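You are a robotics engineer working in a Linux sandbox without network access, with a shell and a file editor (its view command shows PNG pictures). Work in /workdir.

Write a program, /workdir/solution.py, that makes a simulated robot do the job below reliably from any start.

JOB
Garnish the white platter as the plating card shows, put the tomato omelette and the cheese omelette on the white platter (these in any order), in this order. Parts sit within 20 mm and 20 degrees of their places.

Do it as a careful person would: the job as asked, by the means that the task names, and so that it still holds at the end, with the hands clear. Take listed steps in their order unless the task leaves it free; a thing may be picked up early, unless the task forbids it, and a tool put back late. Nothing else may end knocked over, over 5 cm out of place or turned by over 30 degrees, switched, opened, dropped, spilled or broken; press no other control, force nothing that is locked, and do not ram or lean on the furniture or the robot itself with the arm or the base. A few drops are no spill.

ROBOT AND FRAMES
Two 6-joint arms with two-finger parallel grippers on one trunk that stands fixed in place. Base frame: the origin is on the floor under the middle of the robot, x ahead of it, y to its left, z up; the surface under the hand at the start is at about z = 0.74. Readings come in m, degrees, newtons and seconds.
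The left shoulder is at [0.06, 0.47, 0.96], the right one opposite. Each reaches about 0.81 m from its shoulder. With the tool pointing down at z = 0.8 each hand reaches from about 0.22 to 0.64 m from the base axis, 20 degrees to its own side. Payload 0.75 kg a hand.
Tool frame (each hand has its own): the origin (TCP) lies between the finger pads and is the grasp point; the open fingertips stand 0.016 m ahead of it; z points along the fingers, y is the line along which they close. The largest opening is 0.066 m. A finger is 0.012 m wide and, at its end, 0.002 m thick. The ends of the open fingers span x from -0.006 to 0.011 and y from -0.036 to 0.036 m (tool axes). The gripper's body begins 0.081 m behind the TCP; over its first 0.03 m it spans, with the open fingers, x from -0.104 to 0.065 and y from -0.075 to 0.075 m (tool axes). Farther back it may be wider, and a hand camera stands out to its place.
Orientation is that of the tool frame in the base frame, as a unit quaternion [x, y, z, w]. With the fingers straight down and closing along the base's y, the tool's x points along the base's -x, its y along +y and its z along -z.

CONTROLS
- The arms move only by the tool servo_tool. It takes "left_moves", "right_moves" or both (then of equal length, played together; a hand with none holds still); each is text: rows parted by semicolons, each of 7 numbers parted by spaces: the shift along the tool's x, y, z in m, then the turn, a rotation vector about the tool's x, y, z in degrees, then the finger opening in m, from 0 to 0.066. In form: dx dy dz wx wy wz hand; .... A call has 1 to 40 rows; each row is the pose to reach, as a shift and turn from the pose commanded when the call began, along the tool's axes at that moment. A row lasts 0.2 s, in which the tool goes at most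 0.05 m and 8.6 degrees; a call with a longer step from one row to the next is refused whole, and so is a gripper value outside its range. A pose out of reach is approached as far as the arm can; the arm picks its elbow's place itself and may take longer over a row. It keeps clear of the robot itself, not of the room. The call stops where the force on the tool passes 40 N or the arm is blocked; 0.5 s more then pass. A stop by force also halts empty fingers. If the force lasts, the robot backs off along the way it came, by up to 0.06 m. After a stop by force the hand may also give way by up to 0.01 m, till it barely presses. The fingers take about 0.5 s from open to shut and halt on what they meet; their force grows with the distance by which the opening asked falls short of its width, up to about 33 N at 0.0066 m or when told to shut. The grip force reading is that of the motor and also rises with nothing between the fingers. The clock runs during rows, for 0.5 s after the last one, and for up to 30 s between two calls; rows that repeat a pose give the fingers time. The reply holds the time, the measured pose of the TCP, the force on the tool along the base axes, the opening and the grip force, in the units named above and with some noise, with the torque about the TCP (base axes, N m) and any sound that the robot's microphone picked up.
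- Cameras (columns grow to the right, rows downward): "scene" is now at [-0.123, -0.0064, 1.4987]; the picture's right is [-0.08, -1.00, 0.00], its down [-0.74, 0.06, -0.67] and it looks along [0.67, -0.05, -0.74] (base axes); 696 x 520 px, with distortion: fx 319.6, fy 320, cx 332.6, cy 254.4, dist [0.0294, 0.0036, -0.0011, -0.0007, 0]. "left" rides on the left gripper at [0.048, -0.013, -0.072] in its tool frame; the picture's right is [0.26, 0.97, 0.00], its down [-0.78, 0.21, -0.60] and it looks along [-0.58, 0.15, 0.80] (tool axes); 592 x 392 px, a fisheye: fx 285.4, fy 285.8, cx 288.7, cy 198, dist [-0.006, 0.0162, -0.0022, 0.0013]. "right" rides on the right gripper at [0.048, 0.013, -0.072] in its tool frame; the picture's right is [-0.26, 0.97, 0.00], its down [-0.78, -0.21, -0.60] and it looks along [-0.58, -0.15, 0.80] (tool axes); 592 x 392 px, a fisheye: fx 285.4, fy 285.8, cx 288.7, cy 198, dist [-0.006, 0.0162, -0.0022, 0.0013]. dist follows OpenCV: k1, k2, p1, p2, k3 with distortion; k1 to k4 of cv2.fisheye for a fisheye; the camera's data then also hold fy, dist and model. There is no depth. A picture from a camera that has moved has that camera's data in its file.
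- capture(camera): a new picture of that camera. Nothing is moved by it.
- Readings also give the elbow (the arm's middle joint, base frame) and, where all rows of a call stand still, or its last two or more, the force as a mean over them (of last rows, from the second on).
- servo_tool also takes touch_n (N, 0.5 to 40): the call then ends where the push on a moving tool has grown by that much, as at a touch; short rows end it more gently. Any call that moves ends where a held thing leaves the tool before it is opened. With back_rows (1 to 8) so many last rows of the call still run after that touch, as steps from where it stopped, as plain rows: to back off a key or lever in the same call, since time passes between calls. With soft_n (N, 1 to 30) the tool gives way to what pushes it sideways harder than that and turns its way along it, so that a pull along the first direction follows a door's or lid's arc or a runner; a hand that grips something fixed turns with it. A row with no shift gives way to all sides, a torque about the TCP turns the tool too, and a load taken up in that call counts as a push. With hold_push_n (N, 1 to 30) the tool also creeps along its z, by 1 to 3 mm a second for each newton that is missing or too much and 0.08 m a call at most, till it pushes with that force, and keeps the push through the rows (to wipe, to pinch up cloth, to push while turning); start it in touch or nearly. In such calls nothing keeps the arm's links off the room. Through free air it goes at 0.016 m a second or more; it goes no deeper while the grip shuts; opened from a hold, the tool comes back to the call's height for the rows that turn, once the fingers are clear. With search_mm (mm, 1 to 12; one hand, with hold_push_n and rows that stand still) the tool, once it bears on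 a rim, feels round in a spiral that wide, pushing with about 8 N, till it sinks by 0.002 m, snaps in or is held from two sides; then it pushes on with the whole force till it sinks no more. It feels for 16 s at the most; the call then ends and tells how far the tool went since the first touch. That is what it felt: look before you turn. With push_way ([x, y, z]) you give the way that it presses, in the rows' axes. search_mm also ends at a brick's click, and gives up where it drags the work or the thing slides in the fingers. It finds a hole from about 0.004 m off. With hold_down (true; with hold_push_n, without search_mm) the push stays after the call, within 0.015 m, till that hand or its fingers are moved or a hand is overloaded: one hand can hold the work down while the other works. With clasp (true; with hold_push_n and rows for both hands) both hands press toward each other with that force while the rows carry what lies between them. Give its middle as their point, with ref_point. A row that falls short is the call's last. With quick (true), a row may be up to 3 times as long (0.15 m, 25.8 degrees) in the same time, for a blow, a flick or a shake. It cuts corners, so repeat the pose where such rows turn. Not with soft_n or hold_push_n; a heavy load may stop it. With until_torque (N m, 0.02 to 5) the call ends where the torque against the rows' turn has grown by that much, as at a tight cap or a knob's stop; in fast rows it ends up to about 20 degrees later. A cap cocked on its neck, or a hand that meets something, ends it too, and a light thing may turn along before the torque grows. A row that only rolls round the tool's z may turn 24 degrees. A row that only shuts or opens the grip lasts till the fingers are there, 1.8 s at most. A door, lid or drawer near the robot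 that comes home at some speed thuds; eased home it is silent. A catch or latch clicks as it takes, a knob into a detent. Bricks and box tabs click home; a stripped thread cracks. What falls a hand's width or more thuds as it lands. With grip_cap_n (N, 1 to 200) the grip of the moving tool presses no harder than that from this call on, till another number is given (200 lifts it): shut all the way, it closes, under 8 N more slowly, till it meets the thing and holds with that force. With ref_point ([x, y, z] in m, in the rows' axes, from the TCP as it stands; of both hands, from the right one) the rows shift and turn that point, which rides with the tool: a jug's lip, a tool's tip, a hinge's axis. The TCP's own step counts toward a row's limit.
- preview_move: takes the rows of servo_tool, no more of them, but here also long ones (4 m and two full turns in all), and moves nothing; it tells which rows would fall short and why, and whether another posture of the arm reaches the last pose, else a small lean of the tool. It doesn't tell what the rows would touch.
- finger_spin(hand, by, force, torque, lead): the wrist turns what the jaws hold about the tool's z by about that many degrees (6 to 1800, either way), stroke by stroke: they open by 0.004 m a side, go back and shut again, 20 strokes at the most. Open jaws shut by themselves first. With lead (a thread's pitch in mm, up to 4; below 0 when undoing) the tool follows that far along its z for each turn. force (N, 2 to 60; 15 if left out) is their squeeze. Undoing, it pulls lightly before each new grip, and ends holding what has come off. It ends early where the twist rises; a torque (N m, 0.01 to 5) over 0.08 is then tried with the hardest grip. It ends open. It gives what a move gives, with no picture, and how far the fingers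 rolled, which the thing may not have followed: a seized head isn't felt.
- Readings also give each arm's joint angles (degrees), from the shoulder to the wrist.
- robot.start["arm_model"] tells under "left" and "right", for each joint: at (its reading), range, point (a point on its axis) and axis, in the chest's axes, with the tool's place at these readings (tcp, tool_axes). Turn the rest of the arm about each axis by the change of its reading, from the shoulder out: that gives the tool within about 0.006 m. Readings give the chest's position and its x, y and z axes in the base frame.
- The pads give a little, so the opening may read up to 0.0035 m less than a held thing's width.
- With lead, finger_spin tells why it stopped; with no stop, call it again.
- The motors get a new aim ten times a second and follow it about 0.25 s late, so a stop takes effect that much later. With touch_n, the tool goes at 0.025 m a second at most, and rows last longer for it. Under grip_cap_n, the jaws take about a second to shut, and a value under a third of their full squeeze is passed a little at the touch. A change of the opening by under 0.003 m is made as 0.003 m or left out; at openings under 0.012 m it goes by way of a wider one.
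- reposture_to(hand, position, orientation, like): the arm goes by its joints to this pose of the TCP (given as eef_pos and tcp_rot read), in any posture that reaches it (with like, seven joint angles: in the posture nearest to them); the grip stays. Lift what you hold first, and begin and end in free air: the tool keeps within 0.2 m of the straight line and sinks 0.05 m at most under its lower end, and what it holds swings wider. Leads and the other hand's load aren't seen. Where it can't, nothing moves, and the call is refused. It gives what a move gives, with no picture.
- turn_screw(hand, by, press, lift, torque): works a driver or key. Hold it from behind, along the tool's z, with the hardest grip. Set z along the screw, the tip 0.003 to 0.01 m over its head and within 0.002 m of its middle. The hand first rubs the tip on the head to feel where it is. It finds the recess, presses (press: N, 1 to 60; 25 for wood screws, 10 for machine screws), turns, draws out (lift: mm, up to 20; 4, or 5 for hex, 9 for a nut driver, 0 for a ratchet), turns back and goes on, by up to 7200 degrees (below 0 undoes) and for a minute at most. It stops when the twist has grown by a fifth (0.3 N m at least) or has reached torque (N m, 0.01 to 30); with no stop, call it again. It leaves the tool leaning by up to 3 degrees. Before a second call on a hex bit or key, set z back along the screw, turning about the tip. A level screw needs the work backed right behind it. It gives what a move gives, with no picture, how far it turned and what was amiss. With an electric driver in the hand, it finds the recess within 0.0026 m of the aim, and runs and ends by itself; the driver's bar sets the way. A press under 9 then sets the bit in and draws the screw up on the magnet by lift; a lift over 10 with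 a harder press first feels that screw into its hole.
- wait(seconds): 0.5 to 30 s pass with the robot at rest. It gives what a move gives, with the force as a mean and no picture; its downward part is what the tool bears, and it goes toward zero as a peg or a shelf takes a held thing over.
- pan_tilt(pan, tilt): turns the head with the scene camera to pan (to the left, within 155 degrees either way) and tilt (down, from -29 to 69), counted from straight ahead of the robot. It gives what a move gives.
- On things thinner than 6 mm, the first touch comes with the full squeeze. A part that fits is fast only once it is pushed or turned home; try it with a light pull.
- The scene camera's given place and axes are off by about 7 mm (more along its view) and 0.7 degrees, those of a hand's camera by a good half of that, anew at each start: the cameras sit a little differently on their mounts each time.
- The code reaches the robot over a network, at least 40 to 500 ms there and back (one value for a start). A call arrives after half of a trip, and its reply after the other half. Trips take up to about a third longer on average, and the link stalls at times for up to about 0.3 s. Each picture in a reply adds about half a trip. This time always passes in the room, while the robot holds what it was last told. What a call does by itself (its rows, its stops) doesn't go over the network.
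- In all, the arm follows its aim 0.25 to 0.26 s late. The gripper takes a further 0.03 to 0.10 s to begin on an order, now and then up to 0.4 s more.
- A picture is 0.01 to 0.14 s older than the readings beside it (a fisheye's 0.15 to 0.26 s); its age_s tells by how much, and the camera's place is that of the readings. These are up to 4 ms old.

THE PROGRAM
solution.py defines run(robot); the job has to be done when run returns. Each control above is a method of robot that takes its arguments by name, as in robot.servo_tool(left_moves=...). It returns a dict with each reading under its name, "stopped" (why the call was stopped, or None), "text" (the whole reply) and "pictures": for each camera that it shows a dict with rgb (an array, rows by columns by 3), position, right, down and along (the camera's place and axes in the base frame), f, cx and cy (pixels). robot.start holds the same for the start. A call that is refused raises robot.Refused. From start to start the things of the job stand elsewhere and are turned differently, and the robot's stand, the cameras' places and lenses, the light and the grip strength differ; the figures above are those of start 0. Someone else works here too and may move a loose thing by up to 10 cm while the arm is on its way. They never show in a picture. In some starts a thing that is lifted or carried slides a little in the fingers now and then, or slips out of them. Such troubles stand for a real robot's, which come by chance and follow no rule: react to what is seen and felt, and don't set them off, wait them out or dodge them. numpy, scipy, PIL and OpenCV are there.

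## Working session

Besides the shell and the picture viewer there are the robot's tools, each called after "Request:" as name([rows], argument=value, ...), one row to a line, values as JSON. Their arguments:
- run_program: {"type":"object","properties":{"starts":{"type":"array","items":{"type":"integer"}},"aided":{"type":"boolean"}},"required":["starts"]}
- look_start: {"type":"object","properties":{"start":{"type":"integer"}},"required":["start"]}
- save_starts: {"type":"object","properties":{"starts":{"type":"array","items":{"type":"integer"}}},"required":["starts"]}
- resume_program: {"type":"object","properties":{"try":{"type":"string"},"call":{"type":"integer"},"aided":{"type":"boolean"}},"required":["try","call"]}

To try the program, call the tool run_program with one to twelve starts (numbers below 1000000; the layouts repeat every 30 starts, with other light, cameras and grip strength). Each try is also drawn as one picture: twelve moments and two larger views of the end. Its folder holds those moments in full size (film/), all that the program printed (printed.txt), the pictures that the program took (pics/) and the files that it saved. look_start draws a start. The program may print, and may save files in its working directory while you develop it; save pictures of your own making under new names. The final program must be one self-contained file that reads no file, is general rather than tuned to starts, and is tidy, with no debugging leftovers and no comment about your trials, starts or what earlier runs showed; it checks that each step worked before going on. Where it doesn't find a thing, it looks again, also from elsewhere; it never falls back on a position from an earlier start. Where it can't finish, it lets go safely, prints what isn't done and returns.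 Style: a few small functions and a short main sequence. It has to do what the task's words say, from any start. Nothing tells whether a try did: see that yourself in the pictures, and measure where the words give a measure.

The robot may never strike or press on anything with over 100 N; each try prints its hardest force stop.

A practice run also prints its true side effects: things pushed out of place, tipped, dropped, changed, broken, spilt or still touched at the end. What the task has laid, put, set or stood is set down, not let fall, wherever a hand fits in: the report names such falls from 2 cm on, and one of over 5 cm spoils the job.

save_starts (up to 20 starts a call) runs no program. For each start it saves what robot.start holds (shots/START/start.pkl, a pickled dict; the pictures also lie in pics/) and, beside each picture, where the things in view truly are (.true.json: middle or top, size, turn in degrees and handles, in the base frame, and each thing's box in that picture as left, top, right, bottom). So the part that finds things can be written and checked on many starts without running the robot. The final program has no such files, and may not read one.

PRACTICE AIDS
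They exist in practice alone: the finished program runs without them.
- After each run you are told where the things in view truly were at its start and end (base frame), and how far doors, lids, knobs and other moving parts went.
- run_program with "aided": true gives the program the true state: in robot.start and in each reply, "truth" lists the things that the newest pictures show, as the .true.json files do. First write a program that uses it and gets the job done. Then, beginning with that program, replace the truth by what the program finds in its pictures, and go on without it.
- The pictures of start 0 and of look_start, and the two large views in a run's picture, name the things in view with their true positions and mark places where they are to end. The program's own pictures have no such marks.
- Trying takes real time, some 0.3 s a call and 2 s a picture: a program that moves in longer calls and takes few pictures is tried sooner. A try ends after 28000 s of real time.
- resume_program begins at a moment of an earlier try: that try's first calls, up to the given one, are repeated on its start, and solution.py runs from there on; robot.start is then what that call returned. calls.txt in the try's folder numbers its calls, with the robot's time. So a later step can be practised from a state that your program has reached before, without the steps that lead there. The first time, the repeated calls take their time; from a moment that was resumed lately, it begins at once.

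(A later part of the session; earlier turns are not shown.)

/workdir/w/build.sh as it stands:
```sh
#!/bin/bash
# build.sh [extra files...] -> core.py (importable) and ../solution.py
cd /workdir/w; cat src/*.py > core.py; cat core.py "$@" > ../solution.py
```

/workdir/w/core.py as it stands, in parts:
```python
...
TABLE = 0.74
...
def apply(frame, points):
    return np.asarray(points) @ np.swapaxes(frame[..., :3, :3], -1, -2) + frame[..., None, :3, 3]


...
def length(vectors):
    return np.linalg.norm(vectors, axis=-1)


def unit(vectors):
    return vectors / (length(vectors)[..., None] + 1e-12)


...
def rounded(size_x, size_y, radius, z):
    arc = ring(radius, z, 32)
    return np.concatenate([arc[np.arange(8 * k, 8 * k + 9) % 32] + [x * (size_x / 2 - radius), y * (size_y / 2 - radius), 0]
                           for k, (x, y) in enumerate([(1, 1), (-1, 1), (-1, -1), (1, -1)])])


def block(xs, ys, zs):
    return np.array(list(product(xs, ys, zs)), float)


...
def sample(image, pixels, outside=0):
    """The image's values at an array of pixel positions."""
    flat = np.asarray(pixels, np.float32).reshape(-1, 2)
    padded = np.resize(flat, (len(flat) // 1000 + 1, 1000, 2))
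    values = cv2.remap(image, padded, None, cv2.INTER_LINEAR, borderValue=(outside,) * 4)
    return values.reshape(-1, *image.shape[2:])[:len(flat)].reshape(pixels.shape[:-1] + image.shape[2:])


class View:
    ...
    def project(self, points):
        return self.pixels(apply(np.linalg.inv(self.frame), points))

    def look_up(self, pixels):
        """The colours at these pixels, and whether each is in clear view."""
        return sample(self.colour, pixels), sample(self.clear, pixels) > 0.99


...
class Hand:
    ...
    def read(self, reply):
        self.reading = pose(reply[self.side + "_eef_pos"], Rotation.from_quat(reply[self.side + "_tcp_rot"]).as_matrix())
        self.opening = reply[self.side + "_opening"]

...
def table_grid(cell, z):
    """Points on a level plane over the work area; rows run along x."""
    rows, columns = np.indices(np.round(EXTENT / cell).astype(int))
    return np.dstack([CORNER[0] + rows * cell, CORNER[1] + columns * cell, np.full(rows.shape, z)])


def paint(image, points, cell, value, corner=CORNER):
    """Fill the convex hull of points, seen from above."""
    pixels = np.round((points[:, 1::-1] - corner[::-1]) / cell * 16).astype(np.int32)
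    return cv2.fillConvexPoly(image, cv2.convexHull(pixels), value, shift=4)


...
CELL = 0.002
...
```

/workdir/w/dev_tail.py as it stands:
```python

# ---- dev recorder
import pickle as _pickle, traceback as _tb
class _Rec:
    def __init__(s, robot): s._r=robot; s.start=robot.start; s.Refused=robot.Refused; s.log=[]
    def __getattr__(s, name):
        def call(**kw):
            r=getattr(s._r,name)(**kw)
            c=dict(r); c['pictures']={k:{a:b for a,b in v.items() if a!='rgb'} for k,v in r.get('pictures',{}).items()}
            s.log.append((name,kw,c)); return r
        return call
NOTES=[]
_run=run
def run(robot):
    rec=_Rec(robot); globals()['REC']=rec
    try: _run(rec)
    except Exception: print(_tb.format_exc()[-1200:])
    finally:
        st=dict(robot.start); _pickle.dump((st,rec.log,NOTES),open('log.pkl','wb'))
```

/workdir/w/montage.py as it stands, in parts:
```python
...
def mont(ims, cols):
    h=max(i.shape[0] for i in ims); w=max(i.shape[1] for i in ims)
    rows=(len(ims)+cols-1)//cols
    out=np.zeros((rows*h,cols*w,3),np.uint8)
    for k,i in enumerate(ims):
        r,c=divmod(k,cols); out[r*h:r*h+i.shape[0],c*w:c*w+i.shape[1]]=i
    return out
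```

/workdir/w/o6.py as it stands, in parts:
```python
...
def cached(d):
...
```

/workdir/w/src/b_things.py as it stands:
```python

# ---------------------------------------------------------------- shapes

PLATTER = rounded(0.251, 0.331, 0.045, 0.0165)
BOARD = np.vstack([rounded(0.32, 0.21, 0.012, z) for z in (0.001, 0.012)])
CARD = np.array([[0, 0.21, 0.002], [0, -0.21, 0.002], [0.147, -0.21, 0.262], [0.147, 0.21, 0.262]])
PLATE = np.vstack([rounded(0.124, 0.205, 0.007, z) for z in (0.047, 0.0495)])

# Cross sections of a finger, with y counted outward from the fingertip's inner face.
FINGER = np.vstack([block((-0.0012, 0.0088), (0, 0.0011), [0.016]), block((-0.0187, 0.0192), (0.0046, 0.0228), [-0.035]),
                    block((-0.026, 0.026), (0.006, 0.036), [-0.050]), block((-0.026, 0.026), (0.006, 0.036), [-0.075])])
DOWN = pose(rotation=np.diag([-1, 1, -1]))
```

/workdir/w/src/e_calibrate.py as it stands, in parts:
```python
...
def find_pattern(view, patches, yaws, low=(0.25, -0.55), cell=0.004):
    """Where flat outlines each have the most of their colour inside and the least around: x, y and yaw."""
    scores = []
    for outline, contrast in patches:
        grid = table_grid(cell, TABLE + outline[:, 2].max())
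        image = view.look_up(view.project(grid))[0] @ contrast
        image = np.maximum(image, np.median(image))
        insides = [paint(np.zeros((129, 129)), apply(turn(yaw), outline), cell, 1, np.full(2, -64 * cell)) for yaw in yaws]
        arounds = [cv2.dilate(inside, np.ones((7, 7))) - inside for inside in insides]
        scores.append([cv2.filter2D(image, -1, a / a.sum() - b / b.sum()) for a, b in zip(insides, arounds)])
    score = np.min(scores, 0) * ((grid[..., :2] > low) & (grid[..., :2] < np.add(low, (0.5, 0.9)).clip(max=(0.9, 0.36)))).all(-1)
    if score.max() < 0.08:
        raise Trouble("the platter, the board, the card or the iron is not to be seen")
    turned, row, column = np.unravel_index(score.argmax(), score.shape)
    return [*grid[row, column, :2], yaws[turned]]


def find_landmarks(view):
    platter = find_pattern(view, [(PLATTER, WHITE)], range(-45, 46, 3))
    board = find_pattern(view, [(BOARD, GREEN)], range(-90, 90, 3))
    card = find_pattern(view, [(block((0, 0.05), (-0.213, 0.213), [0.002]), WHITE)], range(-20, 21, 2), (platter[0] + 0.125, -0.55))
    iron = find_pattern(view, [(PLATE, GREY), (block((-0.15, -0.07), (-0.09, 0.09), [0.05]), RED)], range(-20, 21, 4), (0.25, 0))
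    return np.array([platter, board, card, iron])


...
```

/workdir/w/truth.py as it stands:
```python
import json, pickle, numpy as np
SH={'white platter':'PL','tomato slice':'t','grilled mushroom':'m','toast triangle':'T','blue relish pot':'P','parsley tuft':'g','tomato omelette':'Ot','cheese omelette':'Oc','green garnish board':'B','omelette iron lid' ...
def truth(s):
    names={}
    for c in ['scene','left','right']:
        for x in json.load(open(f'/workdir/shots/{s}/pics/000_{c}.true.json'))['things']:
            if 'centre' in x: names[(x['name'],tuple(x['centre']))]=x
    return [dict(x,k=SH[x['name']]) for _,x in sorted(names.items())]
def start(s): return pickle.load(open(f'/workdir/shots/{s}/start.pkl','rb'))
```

View /workdir/w/m0.png

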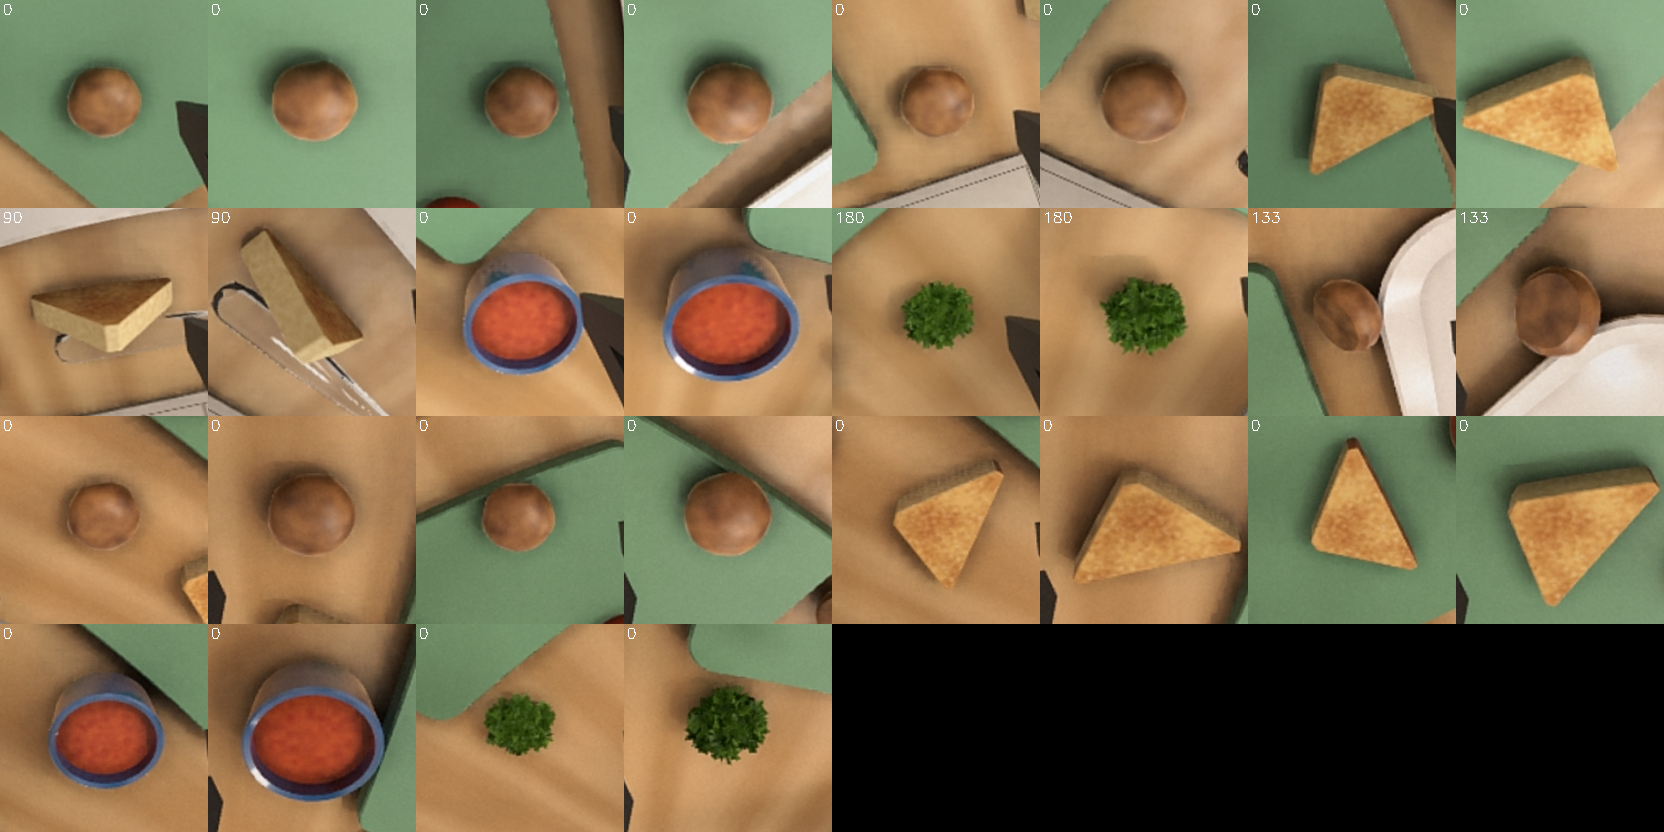

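Request:
run_program(starts=[37,42,47,49,51,53,59,46,41,60], aided=true)

```text
start 37: the program ran to its end; ended at 162 s after 88 calls; force stops 0; side effects: none; picture: runs/009_start37/film.png
truly, at the start (base frame, m): white platter middle [0.397, -0.068, 0.748], turned -90.0 degrees; tomato slice middle [0.498, -0.485, 0.755], turned -44.0 degrees; tomato slice middle [0.557, -0.302, 0.758], turned -160.0 degrees; tomato slice middle [0.375, -0.375, 0.758], turned 66.0 degrees; tomato slice middle [0.403, -0.301, 0.758], turned -72.0 degrees; grilled mushroom middle [0.559, -0.169, 0.75], turned 91.0 degrees; grilled mushroom middle [0.528, -0.413, 0.762], turned -172.0 degrees; grilled mushroom middle [0.389, -0.531, 0.75], turned -31.0 degrees; toast triangle middle [0.475, -0.326, 0.759], turned -84.0 degrees; toast triangle middle [0.623, -0.502, 0.751], turned 165.0 degrees; blue relish pot middle [0.645, -0.421, 0.753], turned 161.0 degrees; parsley tuft middle [0.677, -0.353, 0.751], turned 21.0 degrees; tomato omelette middle [0.455, 0.296, 0.787]; white platter top [0.397, -0.068, 0.746], turned -90.0 degrees; cheese omelette middle [0.455, 0.193, 0.788]; omelette iron lid middle [0.559, 0.245, 0.876], turned to 104.0 degrees (shut 0.0, open 104.0)
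truly, at the end (base frame, m): white platter middle [0.397, -0.068, 0.748], turned -90.0 degrees; tomato slice middle [0.498, -0.485, 0.755], turned -44.0 degrees; tomato slice middle [0.557, -0.302, 0.758], turned -160.0 degrees; tomato slice middle [0.375, -0.375, 0.758], turned 66.0 degrees; tomato slice middle [0.403, -0.301, 0.758], turned -72.0 degrees; grilled mushroom middle [0.559, -0.169, 0.75], turned 91.0 degrees; grilled mushroom middle [0.528, -0.413, 0.762], turned -172.0 degrees; grilled mushroom middle [0.389, -0.531, 0.75], turned -31.0 degrees; toast triangle middle [0.475, -0.326, 0.759], turned -84.0 degrees; toast triangle middle [0.623, -0.502, 0.751], turned 165.0 degrees; blue relish pot middle [0.645, -0.421, 0.753], turned 161.0 degrees; parsley tuft middle [0.677, -0.353, 0.751], turned 21.0 degrees; tomato omelette middle [0.455, 0.296, 0.787]; white platter top [0.397, -0.068, 0.746], turned -90.0 degrees; cheese omelette middle [0.455, 0.193, 0.788]; omelette iron lid middle [0.559, 0.245, 0.876], turned to 104.0 degrees (shut 0.0, open 104.0)
truly, parts that move: omelette iron lid turns from 0 (shut) to 104 (open) degrees: 104 at the start, 104 to 104 on the way, 104 at the end
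[ 1.3  0.2 -0.4 -2.1 -1.   1.5  0.2 -1.6] [ 1.3 -0.4  0.7 -1.9  0.3  1.7  1.   0. ]

start 42: the program ran to its end; ended at 138 s after 88 calls; force stops 0; side effects: none; picture: runs/009_start42/film.png
truly, at the start (base frame, m): white platter middle [0.411, -0.078, 0.748], turned -91.0 degrees; tomato slice middle [0.414, -0.528, 0.746], turned 75.0 degrees; tomato slice middle [0.389, -0.323, 0.758], turned 49.0 degrees; tomato slice middle [0.347, -0.525, 0.746], turned -3.0 degrees; tomato slice middle [0.392, -0.453, 0.758], turned -47.0 degrees; grilled mushroom middle [0.577, -0.144, 0.756], turned -156.0 degrees; grilled mushroom middle [0.583, -0.373, 0.762], turned 99.0 degrees; grilled mushroom middle [0.572, -0.492, 0.755], turned 54.0 degrees; toast triangle middle [0.475, -0.33, 0.759], turned -82.0 degrees; toast triangle middle [0.497, -0.541, 0.747], turned 142.0 degrees; blue relish pot middle [0.549, -0.302, 0.765], turned -128.0 degrees; parsley tuft middle [0.602, -0.209, 0.751], turned 133.0 degrees; tomato omelette middle [0.455, 0.296, 0.787]; white platter top [0.411, -0.078, 0.746], turned -91.0 degrees; cheese omelette middle [0.455, 0.193, 0.788]; green garnish board middle [0.455, -0.375, 0.746], turned -90.0 degrees
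truly, at the end (base frame, m): white platter middle [0.411, -0.078, 0.748], turned -91.0 degrees; tomato slice middle [0.414, -0.528, 0.746], turned 75.0 degrees; tomato slice middle [0.389, -0.323, 0.758], turned 49.0 degrees; tomato slice middle [0.347, -0.525, 0.746], turned -3.0 degrees; tomato slice middle [0.392, -0.453, 0.758], turned -47.0 degrees; grilled mushroom middle [0.577, -0.144, 0.756], turned -156.0 degrees; grilled mushroom middle [0.583, -0.373, 0.762], turned 99.0 degrees; grilled mushroom middle [0.572, -0.492, 0.755], turned 54.0 degrees; toast triangle middle [0.475, -0.33, 0.759], turned -82.0 degrees; toast triangle middle [0.497, -0.541, 0.747], turned 142.0 degrees; blue relish pot middle [0.549, -0.302, 0.765], turned -128.0 degrees; parsley tuft middle [0.602, -0.209, 0.751], turned 133.0 degrees; tomato omelette middle [0.455, 0.296, 0.787]; white platter top [0.411, -0.078, 0.746], turned -91.0 degrees; cheese omelette middle [0.455, 0.193, 0.788]; omelette iron lid middle [0.559, 0.245, 0.876], turned to 104.0 degrees (shut 0.0, open 104.0)
truly, parts that move: omelette iron lid turns from 0 (shut) to 104 (open) degrees: 104 at the start, 104 to 104 on the way, 104 at the end
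[ 0.6  0.4 -0.7 -2.4  1.4  1.  -0.5 -2.3] [-1.   0.1  0.1  2.3 -0.9  1.3  2.1 -1.1]

start 47: the program ran to its end; ended at 165 s after 88 calls; force stops 0; side effects: none; picture: runs/009_start47/film.png
truly, at the start (base frame, m): white platter middle [0.396, -0.068, 0.748], turned -89.0 degrees; tomato slice middle [0.279, -0.402, 0.753], turned -172.0 degrees; tomato slice middle [0.353, -0.376, 0.758], turned -88.0 degrees; tomato slice middle [0.355, -0.492, 0.754], turned 22.0 degrees; tomato slice middle [0.403, -0.307, 0.758], turned -70.0 degrees; grilled mushroom middle [0.543, -0.444, 0.762], turned 144.0 degrees; grilled mushroom middle [0.588, -0.229, 0.75], turned -173.0 degrees; grilled mushroom middle [0.283, -0.532, 0.75], turned 126.0 degrees; toast triangle middle [0.475, -0.33, 0.759], turned -82.0 degrees; toast triangle middle [0.646, -0.481, 0.747], turned -140.0 degrees; blue relish pot middle [0.514, -0.527, 0.753], turned -63.0 degrees; parsley tuft middle [0.626, -0.383, 0.757], turned 76.0 degrees; tomato omelette middle [0.455, 0.296, 0.787]; white platter top [0.396, -0.068, 0.746], turned -89.0 degrees; cheese omelette middle [0.455, 0.193, 0.788]; green garnish board middle [0.455, -0.375, 0.746], turned -90.0 degrees
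truly, at the end (base frame, m): white platter middle [0.396, -0.068, 0.748], turned -89.0 degrees; tomato slice middle [0.279, -0.402, 0.753], turned -172.0 degrees; tomato slice middle [0.353, -0.376, 0.758], turned -88.0 degrees; tomato slice middle [0.355, -0.492, 0.754], turned 22.0 degrees; tomato slice middle [0.403, -0.307, 0.758], turned -70.0 degrees; grilled mushroom middle [0.543, -0.444, 0.762], turned 144.0 degrees; grilled mushroom middle [0.588, -0.229, 0.75], turned -173.0 degrees; grilled mushroom middle [0.283, -0.532, 0.75], turned 126.0 degrees; toast triangle middle [0.453, -0.387, 0.759], turned -89.0 degrees; toast triangle middle [0.646, -0.481, 0.747], turned -140.0 degrees; blue relish pot middle [0.514, -0.527, 0.753], turned -63.0 degrees; parsley tuft middle [0.626, -0.383, 0.757], turned 76.0 degrees; tomato omelette middle [0.455, 0.296, 0.787]; white platter top [0.396, -0.068, 0.746], turned -89.0 degrees; cheese omelette middle [0.455, 0.193, 0.788]; omelette iron lid middle [0.559, 0.245, 0.876], turned to 104.0 degrees (shut 0.0, open 104.0)
truly, parts that move: omelette iron lid turns from 0 (shut) to 104 (open) degrees: 104 at the start, 104 to 104 on the way, 104 at the end
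[ 0.7  0.5 -0.9 -2.3  1.2  1.8  0.3 -2. ] [ 1.1 -0.4  0.2 -4.2  0.2 -2.2  0.1 -0.1]

start 49: the program ran to its end; ended at 147 s after 88 calls; force stops 0; side effects: none; picture: runs/009_start49/film.png
truly, at the start (base frame, m): white platter middle [0.47, -0.07, 0.748], turned -90.0 degrees; tomato slice middle [0.34, -0.458, 0.756], turned 46.0 degrees; tomato slice middle [0.443, -0.319, 0.758], turned 102.0 degrees; tomato slice middle [0.533, -0.563, 0.746], turned -4.0 degrees; tomato slice middle [0.774, -0.5, 0.746], turned 148.0 degrees; grilled mushroom middle [0.375, -0.303, 0.762], turned 40.0 degrees; grilled mushroom middle [0.453, -0.445, 0.762], turned -40.0 degrees; grilled mushroom middle [0.649, -0.228, 0.75], turned -100.0 degrees; toast triangle middle [0.343, -0.374, 0.758], turned -5.0 degrees; toast triangle middle [0.546, -0.338, 0.759], turned -19.0 degrees; blue relish pot middle [0.445, -0.521, 0.753], turned -84.0 degrees; parsley tuft middle [0.732, -0.397, 0.751], turned 79.0 degrees; tomato omelette middle [0.505, 0.296, 0.787]; white platter top [0.47, -0.07, 0.746], turned -90.0 degrees; cheese omelette middle [0.505, 0.193, 0.788]; green garnish board middle [0.505, -0.375, 0.746], turned -90.0 degrees
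truly, at the end (base frame, m): white platter middle [0.47, -0.07, 0.748], turned -90.0 degrees; tomato slice middle [0.34, -0.458, 0.756], turned 46.0 degrees; tomato slice middle [0.443, -0.319, 0.758], turned 102.0 degrees; tomato slice middle [0.533, -0.563, 0.746], turned -4.0 degrees; tomato slice middle [0.774, -0.5, 0.746], turned 148.0 degrees; grilled mushroom middle [0.375, -0.303, 0.762], turned 40.0 degrees; grilled mushroom middle [0.453, -0.445, 0.762], turned -40.0 degrees; grilled mushroom middle [0.649, -0.228, 0.75], turned -100.0 degrees; toast triangle middle [0.343, -0.374, 0.758], turned -5.0 degrees; toast triangle middle [0.546, -0.338, 0.759], turned -19.0 degrees; blue relish pot middle [0.445, -0.521, 0.753], turned -84.0 degrees; parsley tuft middle [0.732, -0.397, 0.751], turned 79.0 degrees; tomato omelette middle [0.505, 0.296, 0.787]; white platter top [0.47, -0.07, 0.746], turned -90.0 degrees; cheese omelette middle [0.505, 0.193, 0.788]; omelette iron lid middle [0.609, 0.245, 0.876], turned to 104.0 degrees (shut 0.0, open 104.0)
truly, parts that move: omelette iron lid turns from 0 (shut) to 104 (open) degrees: 104 at the start, 104 to 104 on the way, 104 at the end
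[-0.2 -0.1 -0.2  1.9 -0.5  1.1 -0.  -0.8] [ 0.4 -0.6  0.9  0.1 -0.4 -1.   1.9 -0.1]

start 51: the program ran to its end; ended at 141 s after 88 calls; force stops 0; side effects: none; picture: runs/009_start51/film.png
truly, at the start (base frame, m): white platter middle [0.407, -0.08, 0.748], turned -90.0 degrees; tomato slice middle [0.498, -0.29, 0.758], turned -24.0 degrees; tomato slice middle [0.28, -0.386, 0.753], turned 154.0 degrees; tomato slice middle [0.475, -0.569, 0.746], turned 71.0 degrees; tomato slice middle [0.564, -0.528, 0.746], turned 68.0 degrees; grilled mushroom middle [0.414, -0.343, 0.762], turned -11.0 degrees; grilled mushroom middle [0.483, -0.458, 0.762], turned -62.0 degrees; grilled mushroom middle [0.411, -0.524, 0.75], turned 68.0 degrees; toast triangle middle [0.318, -0.484, 0.754], turned -143.0 degrees; toast triangle middle [0.588, -0.296, 0.759], turned 105.0 degrees; blue relish pot middle [0.67, -0.418, 0.753], turned -103.0 degrees; parsley tuft middle [0.573, -0.195, 0.757], turned 29.0 degrees; tomato omelette middle [0.455, 0.296, 0.787]; white platter top [0.407, -0.08, 0.746], turned -90.0 degrees; cheese omelette middle [0.455, 0.193, 0.788]; green garnish board middle [0.454, -0.372, 0.746], turned -91.0 degrees
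truly, at the end (base frame, m): white platter middle [0.407, -0.08, 0.748], turned -90.0 degrees; tomato slice middle [0.498, -0.29, 0.758], turned -24.0 degrees; tomato slice middle [0.28, -0.386, 0.753], turned 154.0 degrees; tomato slice middle [0.475, -0.569, 0.746], turned 71.0 degrees; tomato slice middle [0.564, -0.528, 0.746], turned 68.0 degrees; grilled mushroom middle [0.414, -0.343, 0.762], turned -11.0 degrees; grilled mushroom middle [0.483, -0.458, 0.762], turned -62.0 degrees; grilled mushroom middle [0.411, -0.524, 0.75], turned 68.0 degrees; toast triangle middle [0.318, -0.484, 0.754], turned -143.0 degrees; toast triangle middle [0.588, -0.296, 0.759], turned 105.0 degrees; blue relish pot middle [0.67, -0.418, 0.753], turned -103.0 degrees; parsley tuft middle [0.573, -0.195, 0.757], turned 29.0 degrees; tomato omelette middle [0.455, 0.296, 0.787]; white platter top [0.407, -0.08, 0.746], turned -90.0 degrees; cheese omelette middle [0.455, 0.193, 0.788]; omelette iron lid middle [0.559, 0.245, 0.876], turned to 104.0 degrees (shut 0.0, open 104.0)
truly, parts that move: omelette iron lid turns from 0 (shut) to 104 (open) degrees: 104 at the start, 104 to 104 on the way, 104 at the end
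[-0.1  0.3 -0.7  0.7  0.2  1.4  0.6 -1.3] [ 0.4  0.1 -0.2 -1.1  0.3 -0.3 -0.  -0.9]

start 53: the program ran to its end; ended at 151 s after 88 calls; force stops 0; side effects: none; picture: runs/009_start53/film.png
truly, at the start (base frame, m): white platter middle [0.418, -0.07, 0.748], turned -90.0 degrees; tomato slice middle [0.314, -0.293, 0.758], turned 54.0 degrees; tomato slice middle [0.498, -0.55, 0.746], turned -118.0 degrees; tomato slice middle [0.299, -0.41, 0.758], turned -125.0 degrees; tomato slice middle [0.555, -0.323, 0.758], turned 3.0 degrees; grilled mushroom middle [0.413, -0.525, 0.75], turned 129.0 degrees; grilled mushroom middle [0.373, -0.42, 0.762], turned -102.0 degrees; grilled mushroom middle [0.306, -0.498, 0.75], turned -7.0 degrees; toast triangle middle [0.577, -0.52, 0.747], turned -102.0 degrees; toast triangle middle [0.597, -0.204, 0.751], turned -104.0 degrees; blue relish pot middle [0.656, -0.356, 0.753], turned 64.0 degrees; parsley tuft middle [0.612, -0.441, 0.763], turned -16.0 degrees; tomato omelette middle [0.455, 0.297, 0.787]; white platter top [0.418, -0.07, 0.746], turned -90.0 degrees; cheese omelette middle [0.455, 0.193, 0.788]; green garnish board middle [0.455, -0.375, 0.746], turned -90.0 degrees
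truly, at the end (base frame, m): white platter middle [0.418, -0.07, 0.748], turned -90.0 degrees; tomato slice middle [0.314, -0.293, 0.758], turned 54.0 degrees; tomato slice middle [0.498, -0.55, 0.746], turned -118.0 degrees; tomato slice middle [0.299, -0.41, 0.758], turned -125.0 degrees; tomato slice middle [0.555, -0.323, 0.758], turned 3.0 degrees; grilled mushroom middle [0.413, -0.525, 0.75], turned 129.0 degrees; grilled mushroom middle [0.373, -0.42, 0.762], turned -102.0 degrees; grilled mushroom middle [0.306, -0.498, 0.75], turned -7.0 degrees; toast triangle middle [0.577, -0.52, 0.747], turned -102.0 degrees; toast triangle middle [0.597, -0.204, 0.751], turned -104.0 degrees; blue relish pot middle [0.656, -0.356, 0.753], turned 64.0 degrees; parsley tuft middle [0.612, -0.441, 0.763], turned -16.0 degrees; tomato omelette middle [0.455, 0.297, 0.787]; white platter top [0.418, -0.07, 0.746], turned -90.0 degrees; cheese omelette middle [0.455, 0.193, 0.788]; omelette iron lid middle [0.559, 0.245, 0.876], turned to 104.0 degrees (shut 0.0, open 104.0)
truly, parts that move: omelette iron lid turns from 0 (shut) to 104 (open) degrees: 104 at the start, 104 to 104 on the way, 104 at the end
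[ 0.1 -0.  -0.1 -0.2 -0.3  1.6  0.6 -1.2] [ 1.3 -0.2 -0.1 -3.7  0.3  2.5 -0.2 -0.6]

start 59: the program ran to its end; ended at 149 s after 88 calls; force stops 0; side effects: none; picture: runs/009_start59/film.png
truly, at the start (base frame, m): white platter middle [0.457, -0.055, 0.748], turned -94.0 degrees; tomato slice middle [0.331, -0.414, 0.753], turned 4.0 degrees; tomato slice middle [0.422, -0.373, 0.758], turned 133.0 degrees; tomato slice middle [0.386, -0.484, 0.756], turned -68.0 degrees; tomato slice middle [0.614, -0.543, 0.746], turned 104.0 degrees; grilled mushroom middle [0.64, -0.146, 0.762], turned -91.0 degrees; grilled mushroom middle [0.537, -0.238, 0.752], turned 171.0 degrees; grilled mushroom middle [0.531, -0.497, 0.75], turned -163.0 degrees; toast triangle middle [0.549, -0.328, 0.759], turned -169.0 degrees; toast triangle middle [0.701, -0.416, 0.747], turned 86.0 degrees; blue relish pot middle [0.578, -0.43, 0.765], turned 176.0 degrees; parsley tuft middle [0.648, -0.299, 0.763], turned -70.0 degrees; tomato omelette middle [0.505, 0.296, 0.787]; white platter top [0.457, -0.055, 0.746], turned -94.0 degrees; cheese omelette middle [0.505, 0.193, 0.788]; green garnish board middle [0.505, -0.375, 0.746], turned -90.0 degrees
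truly, at the end (base frame, m): white platter middle [0.457, -0.055, 0.748], turned -94.0 degrees; tomato slice middle [0.331, -0.414, 0.753], turned 4.0 degrees; tomato slice middle [0.422, -0.373, 0.758], turned 133.0 degrees; tomato slice middle [0.441, -0.508, 0.746], turned -43.0 degrees; tomato slice middle [0.614, -0.543, 0.746], turned 104.0 degrees; grilled mushroom middle [0.64, -0.146, 0.762], turned -91.0 degrees; grilled mushroom middle [0.537, -0.238, 0.752], turned 171.0 degrees; grilled mushroom middle [0.531, -0.497, 0.75], turned -163.0 degrees; toast triangle middle [0.549, -0.328, 0.759], turned -169.0 degrees; toast triangle middle [0.701, -0.416, 0.747], turned 86.0 degrees; blue relish pot middle [0.572, -0.4, 0.765], turned -160.0 degrees; parsley tuft middle [0.648, -0.299, 0.763], turned -70.0 degrees; tomato omelette middle [0.505, 0.296, 0.787]; white platter top [0.457, -0.055, 0.746], turned -94.0 degrees; cheese omelette middle [0.505, 0.193, 0.788]; omelette iron lid middle [0.609, 0.245, 0.876], turned to 104.0 degrees (shut 0.0, open 104.0)
truly, parts that move: omelette iron lid turns from 0 (shut) to 104 (open) degrees: 104 at the start, 104 to 104 on the way, 104 at the end
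[-2.3 -0.2 -0.1  4.5  1.4  1.7  0.3 -0.9] [ 0.1 -0.4  0.4 -2.  -2.4 -0.5  0.9 -0.4]

start 46: the program ran to its end; ended at 148 s after 88 calls; force stops 0; side effects: none; picture: runs/009_start46/film.png
truly, at the start (base frame, m): white platter middle [0.395, -0.072, 0.748], turned -89.0 degrees; tomato slice middle [0.285, -0.297, 0.754], turned 180.0 degrees; tomato slice middle [0.33, -0.525, 0.746], turned 93.0 degrees; tomato slice middle [0.581, -0.541, 0.746], turned 93.0 degrees; tomato slice middle [0.492, -0.552, 0.746], turned -53.0 degrees; grilled mushroom middle [0.425, -0.296, 0.762], turned 70.0 degrees; grilled mushroom middle [0.501, -0.375, 0.762], turned 31.0 degrees; grilled mushroom middle [0.302, -0.421, 0.762], turned 23.0 degrees; toast triangle middle [0.489, -0.295, 0.759], turned -99.0 degrees; toast triangle middle [0.591, -0.283, 0.759], turned 85.0 degrees; blue relish pot middle [0.626, -0.386, 0.761], turned 60.0 degrees; parsley tuft middle [0.63, -0.158, 0.751], turned 92.0 degrees; tomato omelette middle [0.455, 0.296, 0.787]; white platter top [0.395, -0.072, 0.746], turned -89.0 degrees; cheese omelette middle [0.455, 0.193, 0.788]; green garnish board middle [0.455, -0.375, 0.746], turned -90.0 degrees
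truly, at the end (base frame, m): white platter middle [0.395, -0.072, 0.748], turned -89.0 degrees; tomato slice middle [0.285, -0.297, 0.754], turned 180.0 degrees; tomato slice middle [0.33, -0.525, 0.746], turned 93.0 degrees; tomato slice middle [0.581, -0.541, 0.746], turned 93.0 degrees; tomato slice middle [0.492, -0.552, 0.746], turned -53.0 degrees; grilled mushroom middle [0.425, -0.296, 0.762], turned 70.0 degrees; grilled mushroom middle [0.501, -0.375, 0.762], turned 31.0 degrees; grilled mushroom middle [0.302, -0.421, 0.762], turned 23.0 degrees; toast triangle middle [0.489, -0.295, 0.759], turned -99.0 degrees; toast triangle middle [0.591, -0.283, 0.759], turned 85.0 degrees; blue relish pot middle [0.626, -0.386, 0.761], turned 60.0 degrees; parsley tuft middle [0.63, -0.158, 0.751], turned 92.0 degrees; tomato omelette middle [0.455, 0.296, 0.787]; white platter top [0.395, -0.072, 0.746], turned -89.0 degrees; cheese omelette middle [0.455, 0.193, 0.788]; omelette iron lid middle [0.559, 0.245, 0.876], turned to 104.0 degrees (shut 0.0, open 104.0)
truly, parts that move: omelette iron lid turns from 0 (shut) to 104 (open) degrees: 104 at the start, 104 to 104 on the way, 104 at the end
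[ 0.6  0.6 -1.  -3.1  2.8 -1.8  0.1 -1.7] [-0.5  0.3 -0.6  0.   0.4  0.6 -1.2 -1.2]

start 41: the program ran to its end; ended at 154 s after 88 calls; force stops 0; side effects: none; picture: runs/009_start41/film.png
truly, at the start (base frame, m): white platter middle [0.415, -0.029, 0.748], turned -87.0 degrees; tomato slice middle [0.315, -0.253, 0.758], turned 9.0 degrees; tomato slice middle [0.436, -0.431, 0.758], turned -161.0 degrees; tomato slice middle [0.503, -0.536, 0.746], turned -153.0 degrees; tomato slice middle [0.407, -0.542, 0.746], turned -39.0 degrees; grilled mushroom middle [0.295, -0.393, 0.762], turned -13.0 degrees; grilled mushroom middle [0.677, -0.348, 0.75], turned -55.0 degrees; grilled mushroom middle [0.615, -0.453, 0.75], turned -166.0 degrees; toast triangle middle [0.466, -0.312, 0.759], turned -85.0 degrees; toast triangle middle [0.552, -0.302, 0.759], turned 79.0 degrees; blue relish pot middle [0.513, -0.398, 0.765], turned -9.0 degrees; parsley tuft middle [0.369, -0.443, 0.763], turned -113.0 degrees; tomato omelette middle [0.455, 0.296, 0.787]; white platter top [0.415, -0.029, 0.746], turned -87.0 degrees; cheese omelette middle [0.455, 0.193, 0.788]; omelette iron lid middle [0.559, 0.245, 0.876], turned to 104.0 degrees (shut 0.0, open 104.0)
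truly, at the end (base frame, m): white platter middle [0.415, -0.029, 0.748], turned -87.0 degrees; tomato slice middle [0.315, -0.253, 0.758], turned 9.0 degrees; tomato slice middle [0.436, -0.431, 0.758], turned -161.0 degrees; tomato slice middle [0.503, -0.536, 0.746], turned -153.0 degrees; tomato slice middle [0.407, -0.542, 0.746], turned -39.0 degrees; grilled mushroom middle [0.295, -0.393, 0.762], turned -13.0 degrees; grilled mushroom middle [0.677, -0.348, 0.75], turned -55.0 degrees; grilled mushroom middle [0.615, -0.453, 0.75], turned -166.0 degrees; toast triangle middle [0.466, -0.312, 0.759], turned -85.0 degrees; toast triangle middle [0.552, -0.302, 0.759], turned 79.0 degrees; blue relish pot middle [0.513, -0.398, 0.765], turned -9.0 degrees; parsley tuft middle [0.369, -0.443, 0.763], turned -113.0 degrees; tomato omelette middle [0.455, 0.296, 0.787]; white platter top [0.415, -0.029, 0.746], turned -87.0 degrees; cheese omelette middle [0.455, 0.193, 0.788]; omelette iron lid middle [0.559, 0.245, 0.876], turned to 104.0 degrees (shut 0.0, open 104.0)
truly, parts that move: omelette iron lid turns from 0 (shut) to 104 (open) degrees: 104 at the start, 104 to 104 on the way, 104 at the end
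[ 2.  -0.2 -0.1 -2.9 -1.8  4.3  1.1 -0.8] [ 0.7 -0.6  1.   0.2  0.5 -2.9  1.3 -2.1]

start 60: the program ran to its end; ended at 139 s after 88 calls; force stops 0; side effects: none; picture: runs/009_start60/film.png
truly, at the start (base frame, m): white platter middle [0.511, -0.075, 0.748], turned -88.0 degrees; tomato slice middle [0.403, -0.294, 0.758], turned 80.0 degrees; tomato slice middle [0.435, -0.541, 0.746], turned 120.0 degrees; tomato slice middle [0.507, -0.385, 0.758], turned 140.0 degrees; tomato slice middle [0.503, -0.307, 0.758], turned -70.0 degrees; grilled mushroom middle [0.498, -0.454, 0.762], turned 28.0 degrees; grilled mushroom middle [0.672, -0.418, 0.762], turned 164.0 degrees; grilled mushroom middle [0.64, -0.493, 0.755], turned -148.0 degrees; toast triangle middle [0.592, -0.321, 0.759], turned -100.0 degrees; toast triangle middle [0.418, -0.39, 0.759], turned -161.0 degrees; blue relish pot middle [0.715, -0.513, 0.753], turned 85.0 degrees; parsley tuft middle [0.775, -0.396, 0.751], turned -32.0 degrees; tomato omelette middle [0.555, 0.296, 0.787]; white platter top [0.511, -0.075, 0.746], turned -88.0 degrees; cheese omelette middle [0.555, 0.193, 0.788]; omelette iron lid middle [0.659, 0.245, 0.876], turned to 104.0 degrees (shut 0.0, open 104.0)
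truly, at the end (base frame, m): white platter middle [0.511, -0.075, 0.748], turned -88.0 degrees; tomato slice middle [0.403, -0.294, 0.758], turned 80.0 degrees; tomato slice middle [0.435, -0.541, 0.746], turned 120.0 degrees; tomato slice middle [0.507, -0.385, 0.758], turned 141.0 degrees; tomato slice middle [0.503, -0.307, 0.758], turned -70.0 degrees; grilled mushroom middle [0.498, -0.454, 0.762], turned 28.0 degrees; grilled mushroom middle [0.672, -0.417, 0.762], turned 164.0 degrees; grilled mushroom middle [0.64, -0.492, 0.755], turned -148.0 degrees; toast triangle middle [0.592, -0.32, 0.759], turned -100.0 degrees; toast triangle middle [0.418, -0.39, 0.759], turned -161.0 degrees; blue relish pot middle [0.72, -0.498, 0.753], turned 79.0 degrees; parsley tuft middle [0.775, -0.396, 0.751], turned -32.0 degrees; tomato omelette middle [0.555, 0.296, 0.787]; white platter top [0.511, -0.075, 0.746], turned -88.0 degrees; cheese omelette middle [0.555, 0.193, 0.788]; omelette iron lid middle [0.659, 0.245, 0.876], turned to 104.0 degrees (shut 0.0, open 104.0)
truly, parts that move: omelette iron lid turns from 0 (shut) to 104 (open) degrees: 104 at the start, 104 to 104 on the way, 104 at the end
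[-0.5  0.3 -0.6  1.4  2.2 -1.4 -0.6 -0.3] [-1.1  0.  -0.3  3.   0.6 -3.6  1.1 -0.7]
```

```bash
cd /workdir/w; cat > o7.py <<'EOF'
from o6 import *
RUNS=['008_start34','008_start54']+['009_start%d'%s for s in (37,42,47,49,51,53,59,46,41,60)]
def mosaic(world,views):
    grid=table_grid(CELL,TABLE)
    ground=cv2.GaussianBlur(paint(np.zeros(grid.shape[:2],np.float32),apply(world.board,BOARD),CELL,.012),(0,0),3)
    grid[...,2]+=ground+.011
    total,weights=0,1e-9; ref=None
    for v in views:
        col,clear=v.look_up(v.project(grid)); rays=v.frame[:3,3]-grid
        w=cv2.blur(cv2.erode(clear.astype(np.float32),np.ones((7,7))),(7,7))*(unit(rays)[...,2].clip(0)**8/length(rays)**3)
        if ref is None: ref=col
        else:
            m=(w>.3*w.max())&(grid[...,0]>.26)&(grid[...,1]>-.6); col=col-np.median((col-ref)[m],0)
        total=total+col*w[...,None]; weights=weights+w
    return (total/weights[...,None]).astype(np.float32),grid
def torgb(c):
    g=c[...,0]-(c[...,1]-c[...,2])/3; return np.clip(np.exp(np.dstack([g-c[...,2],g,g+c[...,1]]))-10,0,255).astype(np.uint8)
if __name__=='__main__':
    ims=[]
    for d in RUNS:
        world,hands,ov,views,close,st=cached(d)
        m,grid=mosaic(world,[ov]+views[:15]); ims.append(torgb(m)[30:370,30:400][::-1,::-1])
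        print(d,world.places[:2].round(3).tolist(),world.places[3].round(3))
    cv2.imwrite('m0.png',cv2.resize(mont(ims,4),None,fx=1.2,fy=1.2))
EOF
time python3 o7.py
```

```text
008_start34 [[0.401, -0.068, 0.766], [0.463, -0.367, 1.273]] [0.449 0.253 1.551]
008_start54 [[0.506, -0.06, 3.015], [0.556, -0.378, -0.172]] [ 0.573  0.245 -0.103]
009_start37 [[0.397, -0.064, 0.989], [0.457, -0.367, -0.94]] [0.466 0.25  0.594]
009_start42 [[0.41, -0.081, -1.186], [0.453, -0.378, -0.196]] [ 0.456  0.243 -0.304]
009_start47 [[0.396, -0.07, 0.692], [0.455, -0.377, 0.148]] [0.453 0.242 0.268]
009_start49 [[0.47, -0.067, 0.398], [0.508, -0.371, 0.425]] [0.516 0.248 0.325]
009_start51 [[0.408, -0.08, 0.184], [0.455, -0.371, -0.818]] [0.454 0.247 0.423]
009_start53 [[0.419, -0.071, 0.319], [0.456, -0.376, 0.08]] [0.455 0.244 0.157]
009_start59 [[0.459, -0.059, -4.564], [0.502, -0.379, -0.845]] [ 0.523  0.241 -0.378]
009_start46 [[0.392, -0.075, 0.725], [0.45, -0.38, -0.326]] [ 0.454  0.242 -0.218]
009_start41 [[0.414, -0.023, 3.728], [0.447, -0.351, -1.826]] [0.464 0.252 0.939]
009_start60 [[0.507, -0.074, 1.662], [0.551, -0.375, -0.194]] [ 0.552  0.247 -0.03 ]
real	1m9.219s
user	1m17.086s
sys	0m1.136s
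```

View /workdir/w/m0.png

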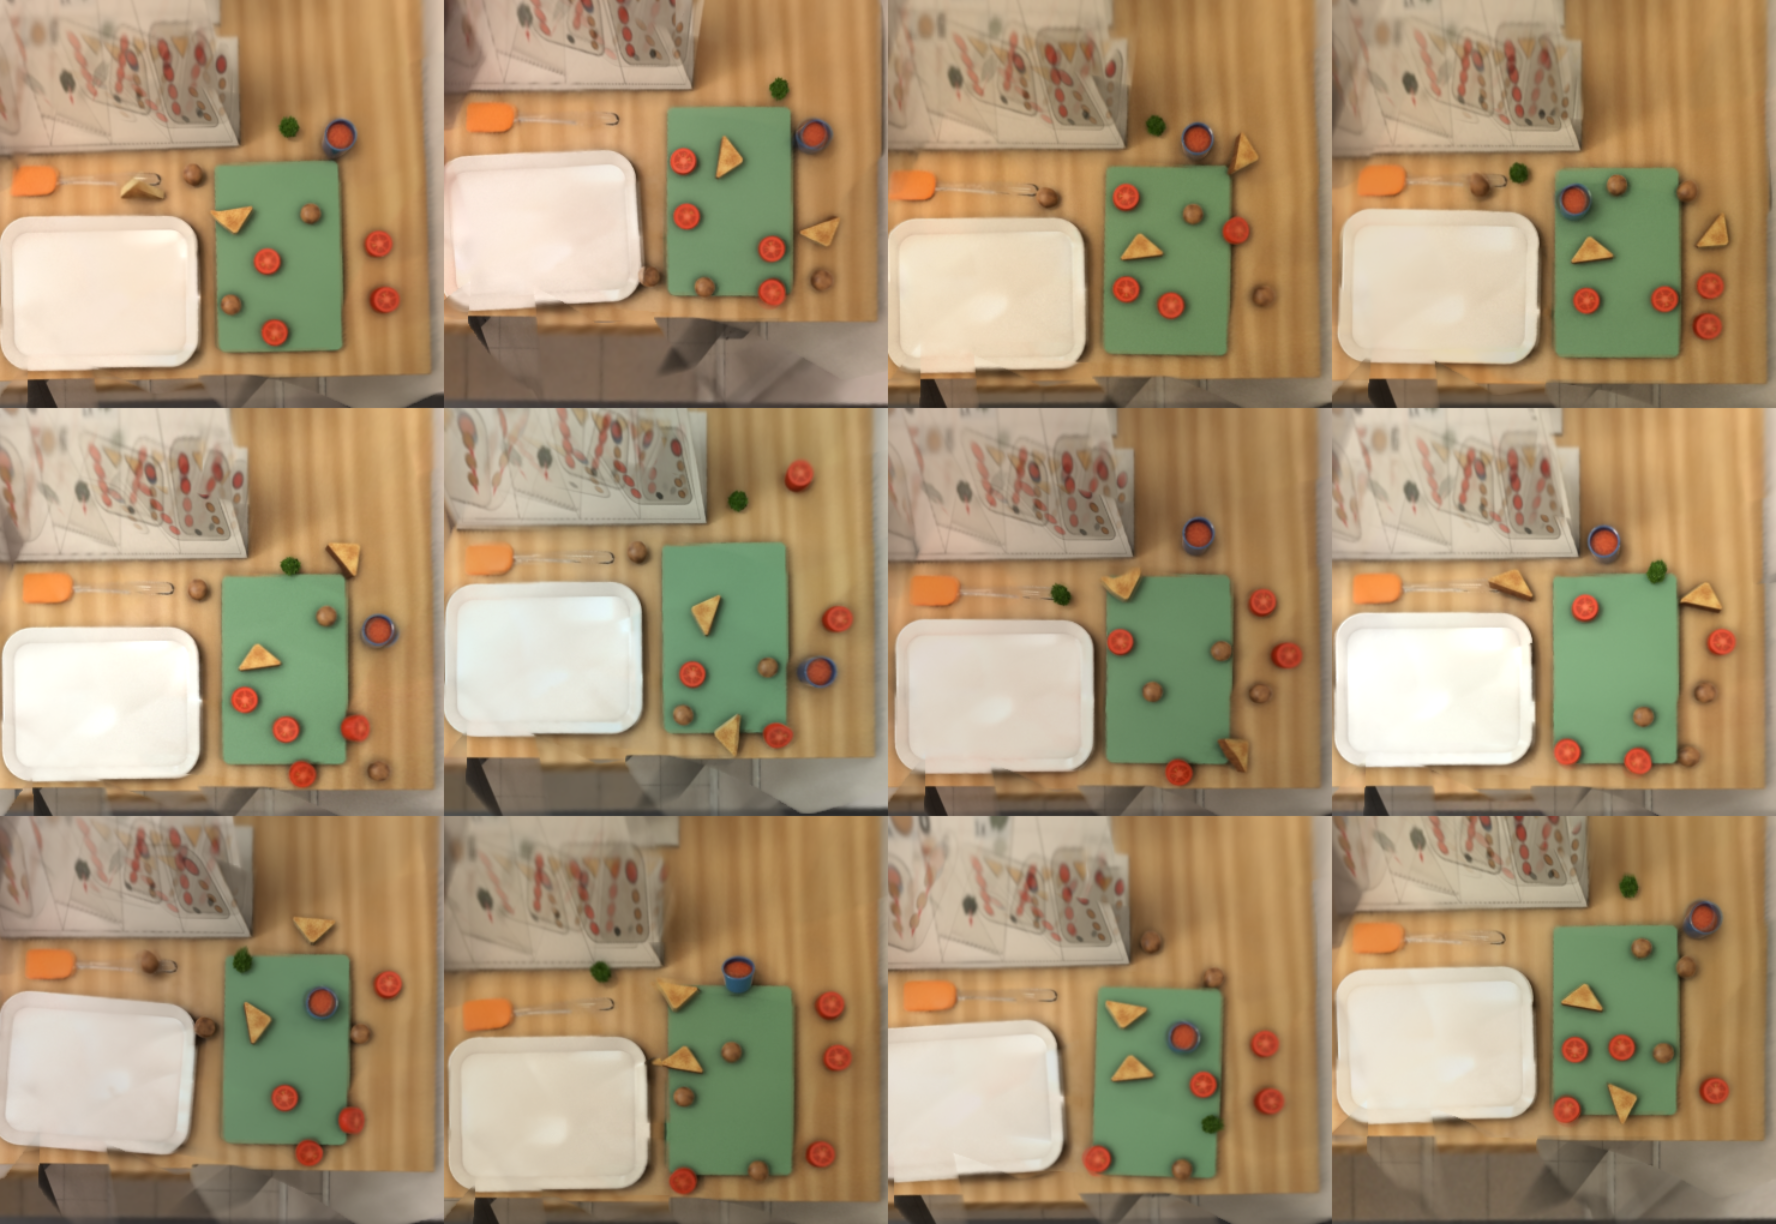

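```bash
cd /workdir/w; python3 - <<'EOF'
def sub(f,a,b):
    s=open(f).read(); assert a in s,(f,a); open(f,'w').write(s.replace(a,b))
sub('src/b_things.py','rounded(0.124, 0.205, 0.007, z) for z in (0.047, 0.0495)])','rounded(0.124, 0.205, 0.007, z) for z in (0.047, 0.0495)] + [block([0.075], (-0.096, 0.096), [0.047])])')
sub('src/e_calibrate.py','np.min(scores, 0) *','np.maximum(scores, 0).prod(0) ** (1 / len(patches)) *')
EOF
./build.sh e5.py dev_tail.py; rm /tmp/S_*; cat > o8.py <<'EOF'
from o7 import *
from truth import SH
from multiprocessing import Pool
def one(d):
    world,hands,ov,views,close,st=cached(d)
    m,grid=mosaic(world,[ov]+views[:15]); out=[]
    loc=apply(np.linalg.inv(world.board),grid); wood=(abs(loc[...,0]-.03)<.2)&(loc[...,1]<-.115)&(loc[...,1]>-.22)
    ref=np.median(m[wood],0); out.append(('ref',ref)); out.append(('B',np.median(m[(abs(loc[...,0])<.15)&(abs(loc[...,1])<.1)],0)-ref))
    for v,x in close[::2]:
        c=world.gauge(x['centre']); r=length(grid[...,:2]-c[:2]); out.append((SH[x['name']],np.median(m[r<.010],0)-ref))
        if 'pot' in x['name']: out.append(('rim',np.median(m[(r>.021)&(r<.025)],0)-ref))
    print(d,find_landmarks(ov)[3],world.places[3].round(3)); return out
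if __name__=='__main__':
    R=sum(Pool(2).map(one,RUNS),[])
    for k in sorted({k for k,_ in R}):
        a=np.array([c for j,c in R if j==k]); print(k,np.median(a,0).round(2),a.std(0).round(2),a.min(0).round(2),a.max(0).round(2))
EOF
OMP_NUM_THREADS=1 python3 o8.py
```

```text
009_start37 [0.454 0.248 0.   ] [0.453 0.247 0.487]
009_start42 [0.454 0.244 0.   ] [0.455 0.244 0.091]
009_start47 [0.454 0.244 0.   ] [0.453 0.242 0.334]
009_start49 [0.502 0.248 0.   ] [0.504 0.248 0.514]
009_start59 [0.51 0.24 0.  ] [ 0.509  0.24  -0.33 ]
009_start46 [0.454 0.244 0.   ] [0.454 0.242 0.166]
008_start34 [0.454 0.256 0.   ] [0.453 0.254 1.047]
008_start54 [0.562 0.244 0.   ] [ 0.562  0.244 -0.168]
009_start51 [0.454 0.248 0.   ] [0.454 0.246 0.16 ]
009_start53 [0.458 0.244 0.   ] [ 0.456  0.243 -0.3  ]
009_start41 [0.45  0.252 0.   ] [0.45  0.252 1.181]
009_start60 [0.55  0.248 0.   ] [0.552 0.247 0.304]
B [-0.03 -0.5  -0.12] [0.03 0.01 0.01] [-0.1  -0.53 -0.13] [ 0.01 -0.48 -0.11]
Oc [-0.07  0.05  0.06] [0.14 0.02 0.05] [-0.38 -0.01 -0.03] [0.06 0.07 0.13]
Ot [ 0.2  -0.06 -0.06] [0.06 0.03 0.05] [ 0.11 -0.11 -0.1 ] [0.3  0.01 0.1 ]
P [-0.34  0.51  0.  ] [0.04 0.27 0.11] [-0.41 -0.44 -0.33] [-0.26  0.53  0.03]
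T [0.02 0.07 0.15] [0.09 0.05 0.04] [-0.4  -0.16 -0.04] [0.09 0.11 0.17]
g [-1.   -0.57  0.64] [0.27 0.02 0.21] [-1.15 -0.59 -0.11] [-0.09 -0.52  0.68]
m [-0.2   0.09 -0.01] [0.11 0.04 0.02] [-0.51 -0.11 -0.06] [-0.08  0.14  0.03]
ref [4.89 0.26 0.43] [0.07 0.03 0.03] [4.77 0.19 0.4 ] [4.99 0.28 0.5 ]
rim [-0.48 -0.05 -0.27] [0.07 0.14 0.06] [-0.52 -0.5  -0.39] [-0.24 -0.02 -0.13]
t [-0.26  0.55 -0.04] [0.1  0.18 0.04] [-0.49 -0.36 -0.11] [0.03 0.7  0.12]
```

```bash
cd /workdir/w; cat > o9.py <<'EOF'
from o7 import *
ims=[]
for d in ('009_start47','009_start41','009_start60'):
    world,hands,ov,views,close,st=cached(d)
    r,c=np.indices((100,400)); ox=world.places[3][0]-.455
    for v in (views[3],views[8]):
        g=np.dstack([.59+ox+(50-r)*.001,.13-c*.001,np.full(r.shape,.748)]); px=v.project(g)
        im=cv2.resize(sample(v.lens['rgb'],px)[...,::-1],None,fx=2,fy=2); im[::40]=im[::40]//2; im[:,::40]=im[:,::40]//2; ims.append(im)
cv2.imwrite('m0.png',mont(ims,2))
EOF
python3 o9.py
```

```text
(no output)
```

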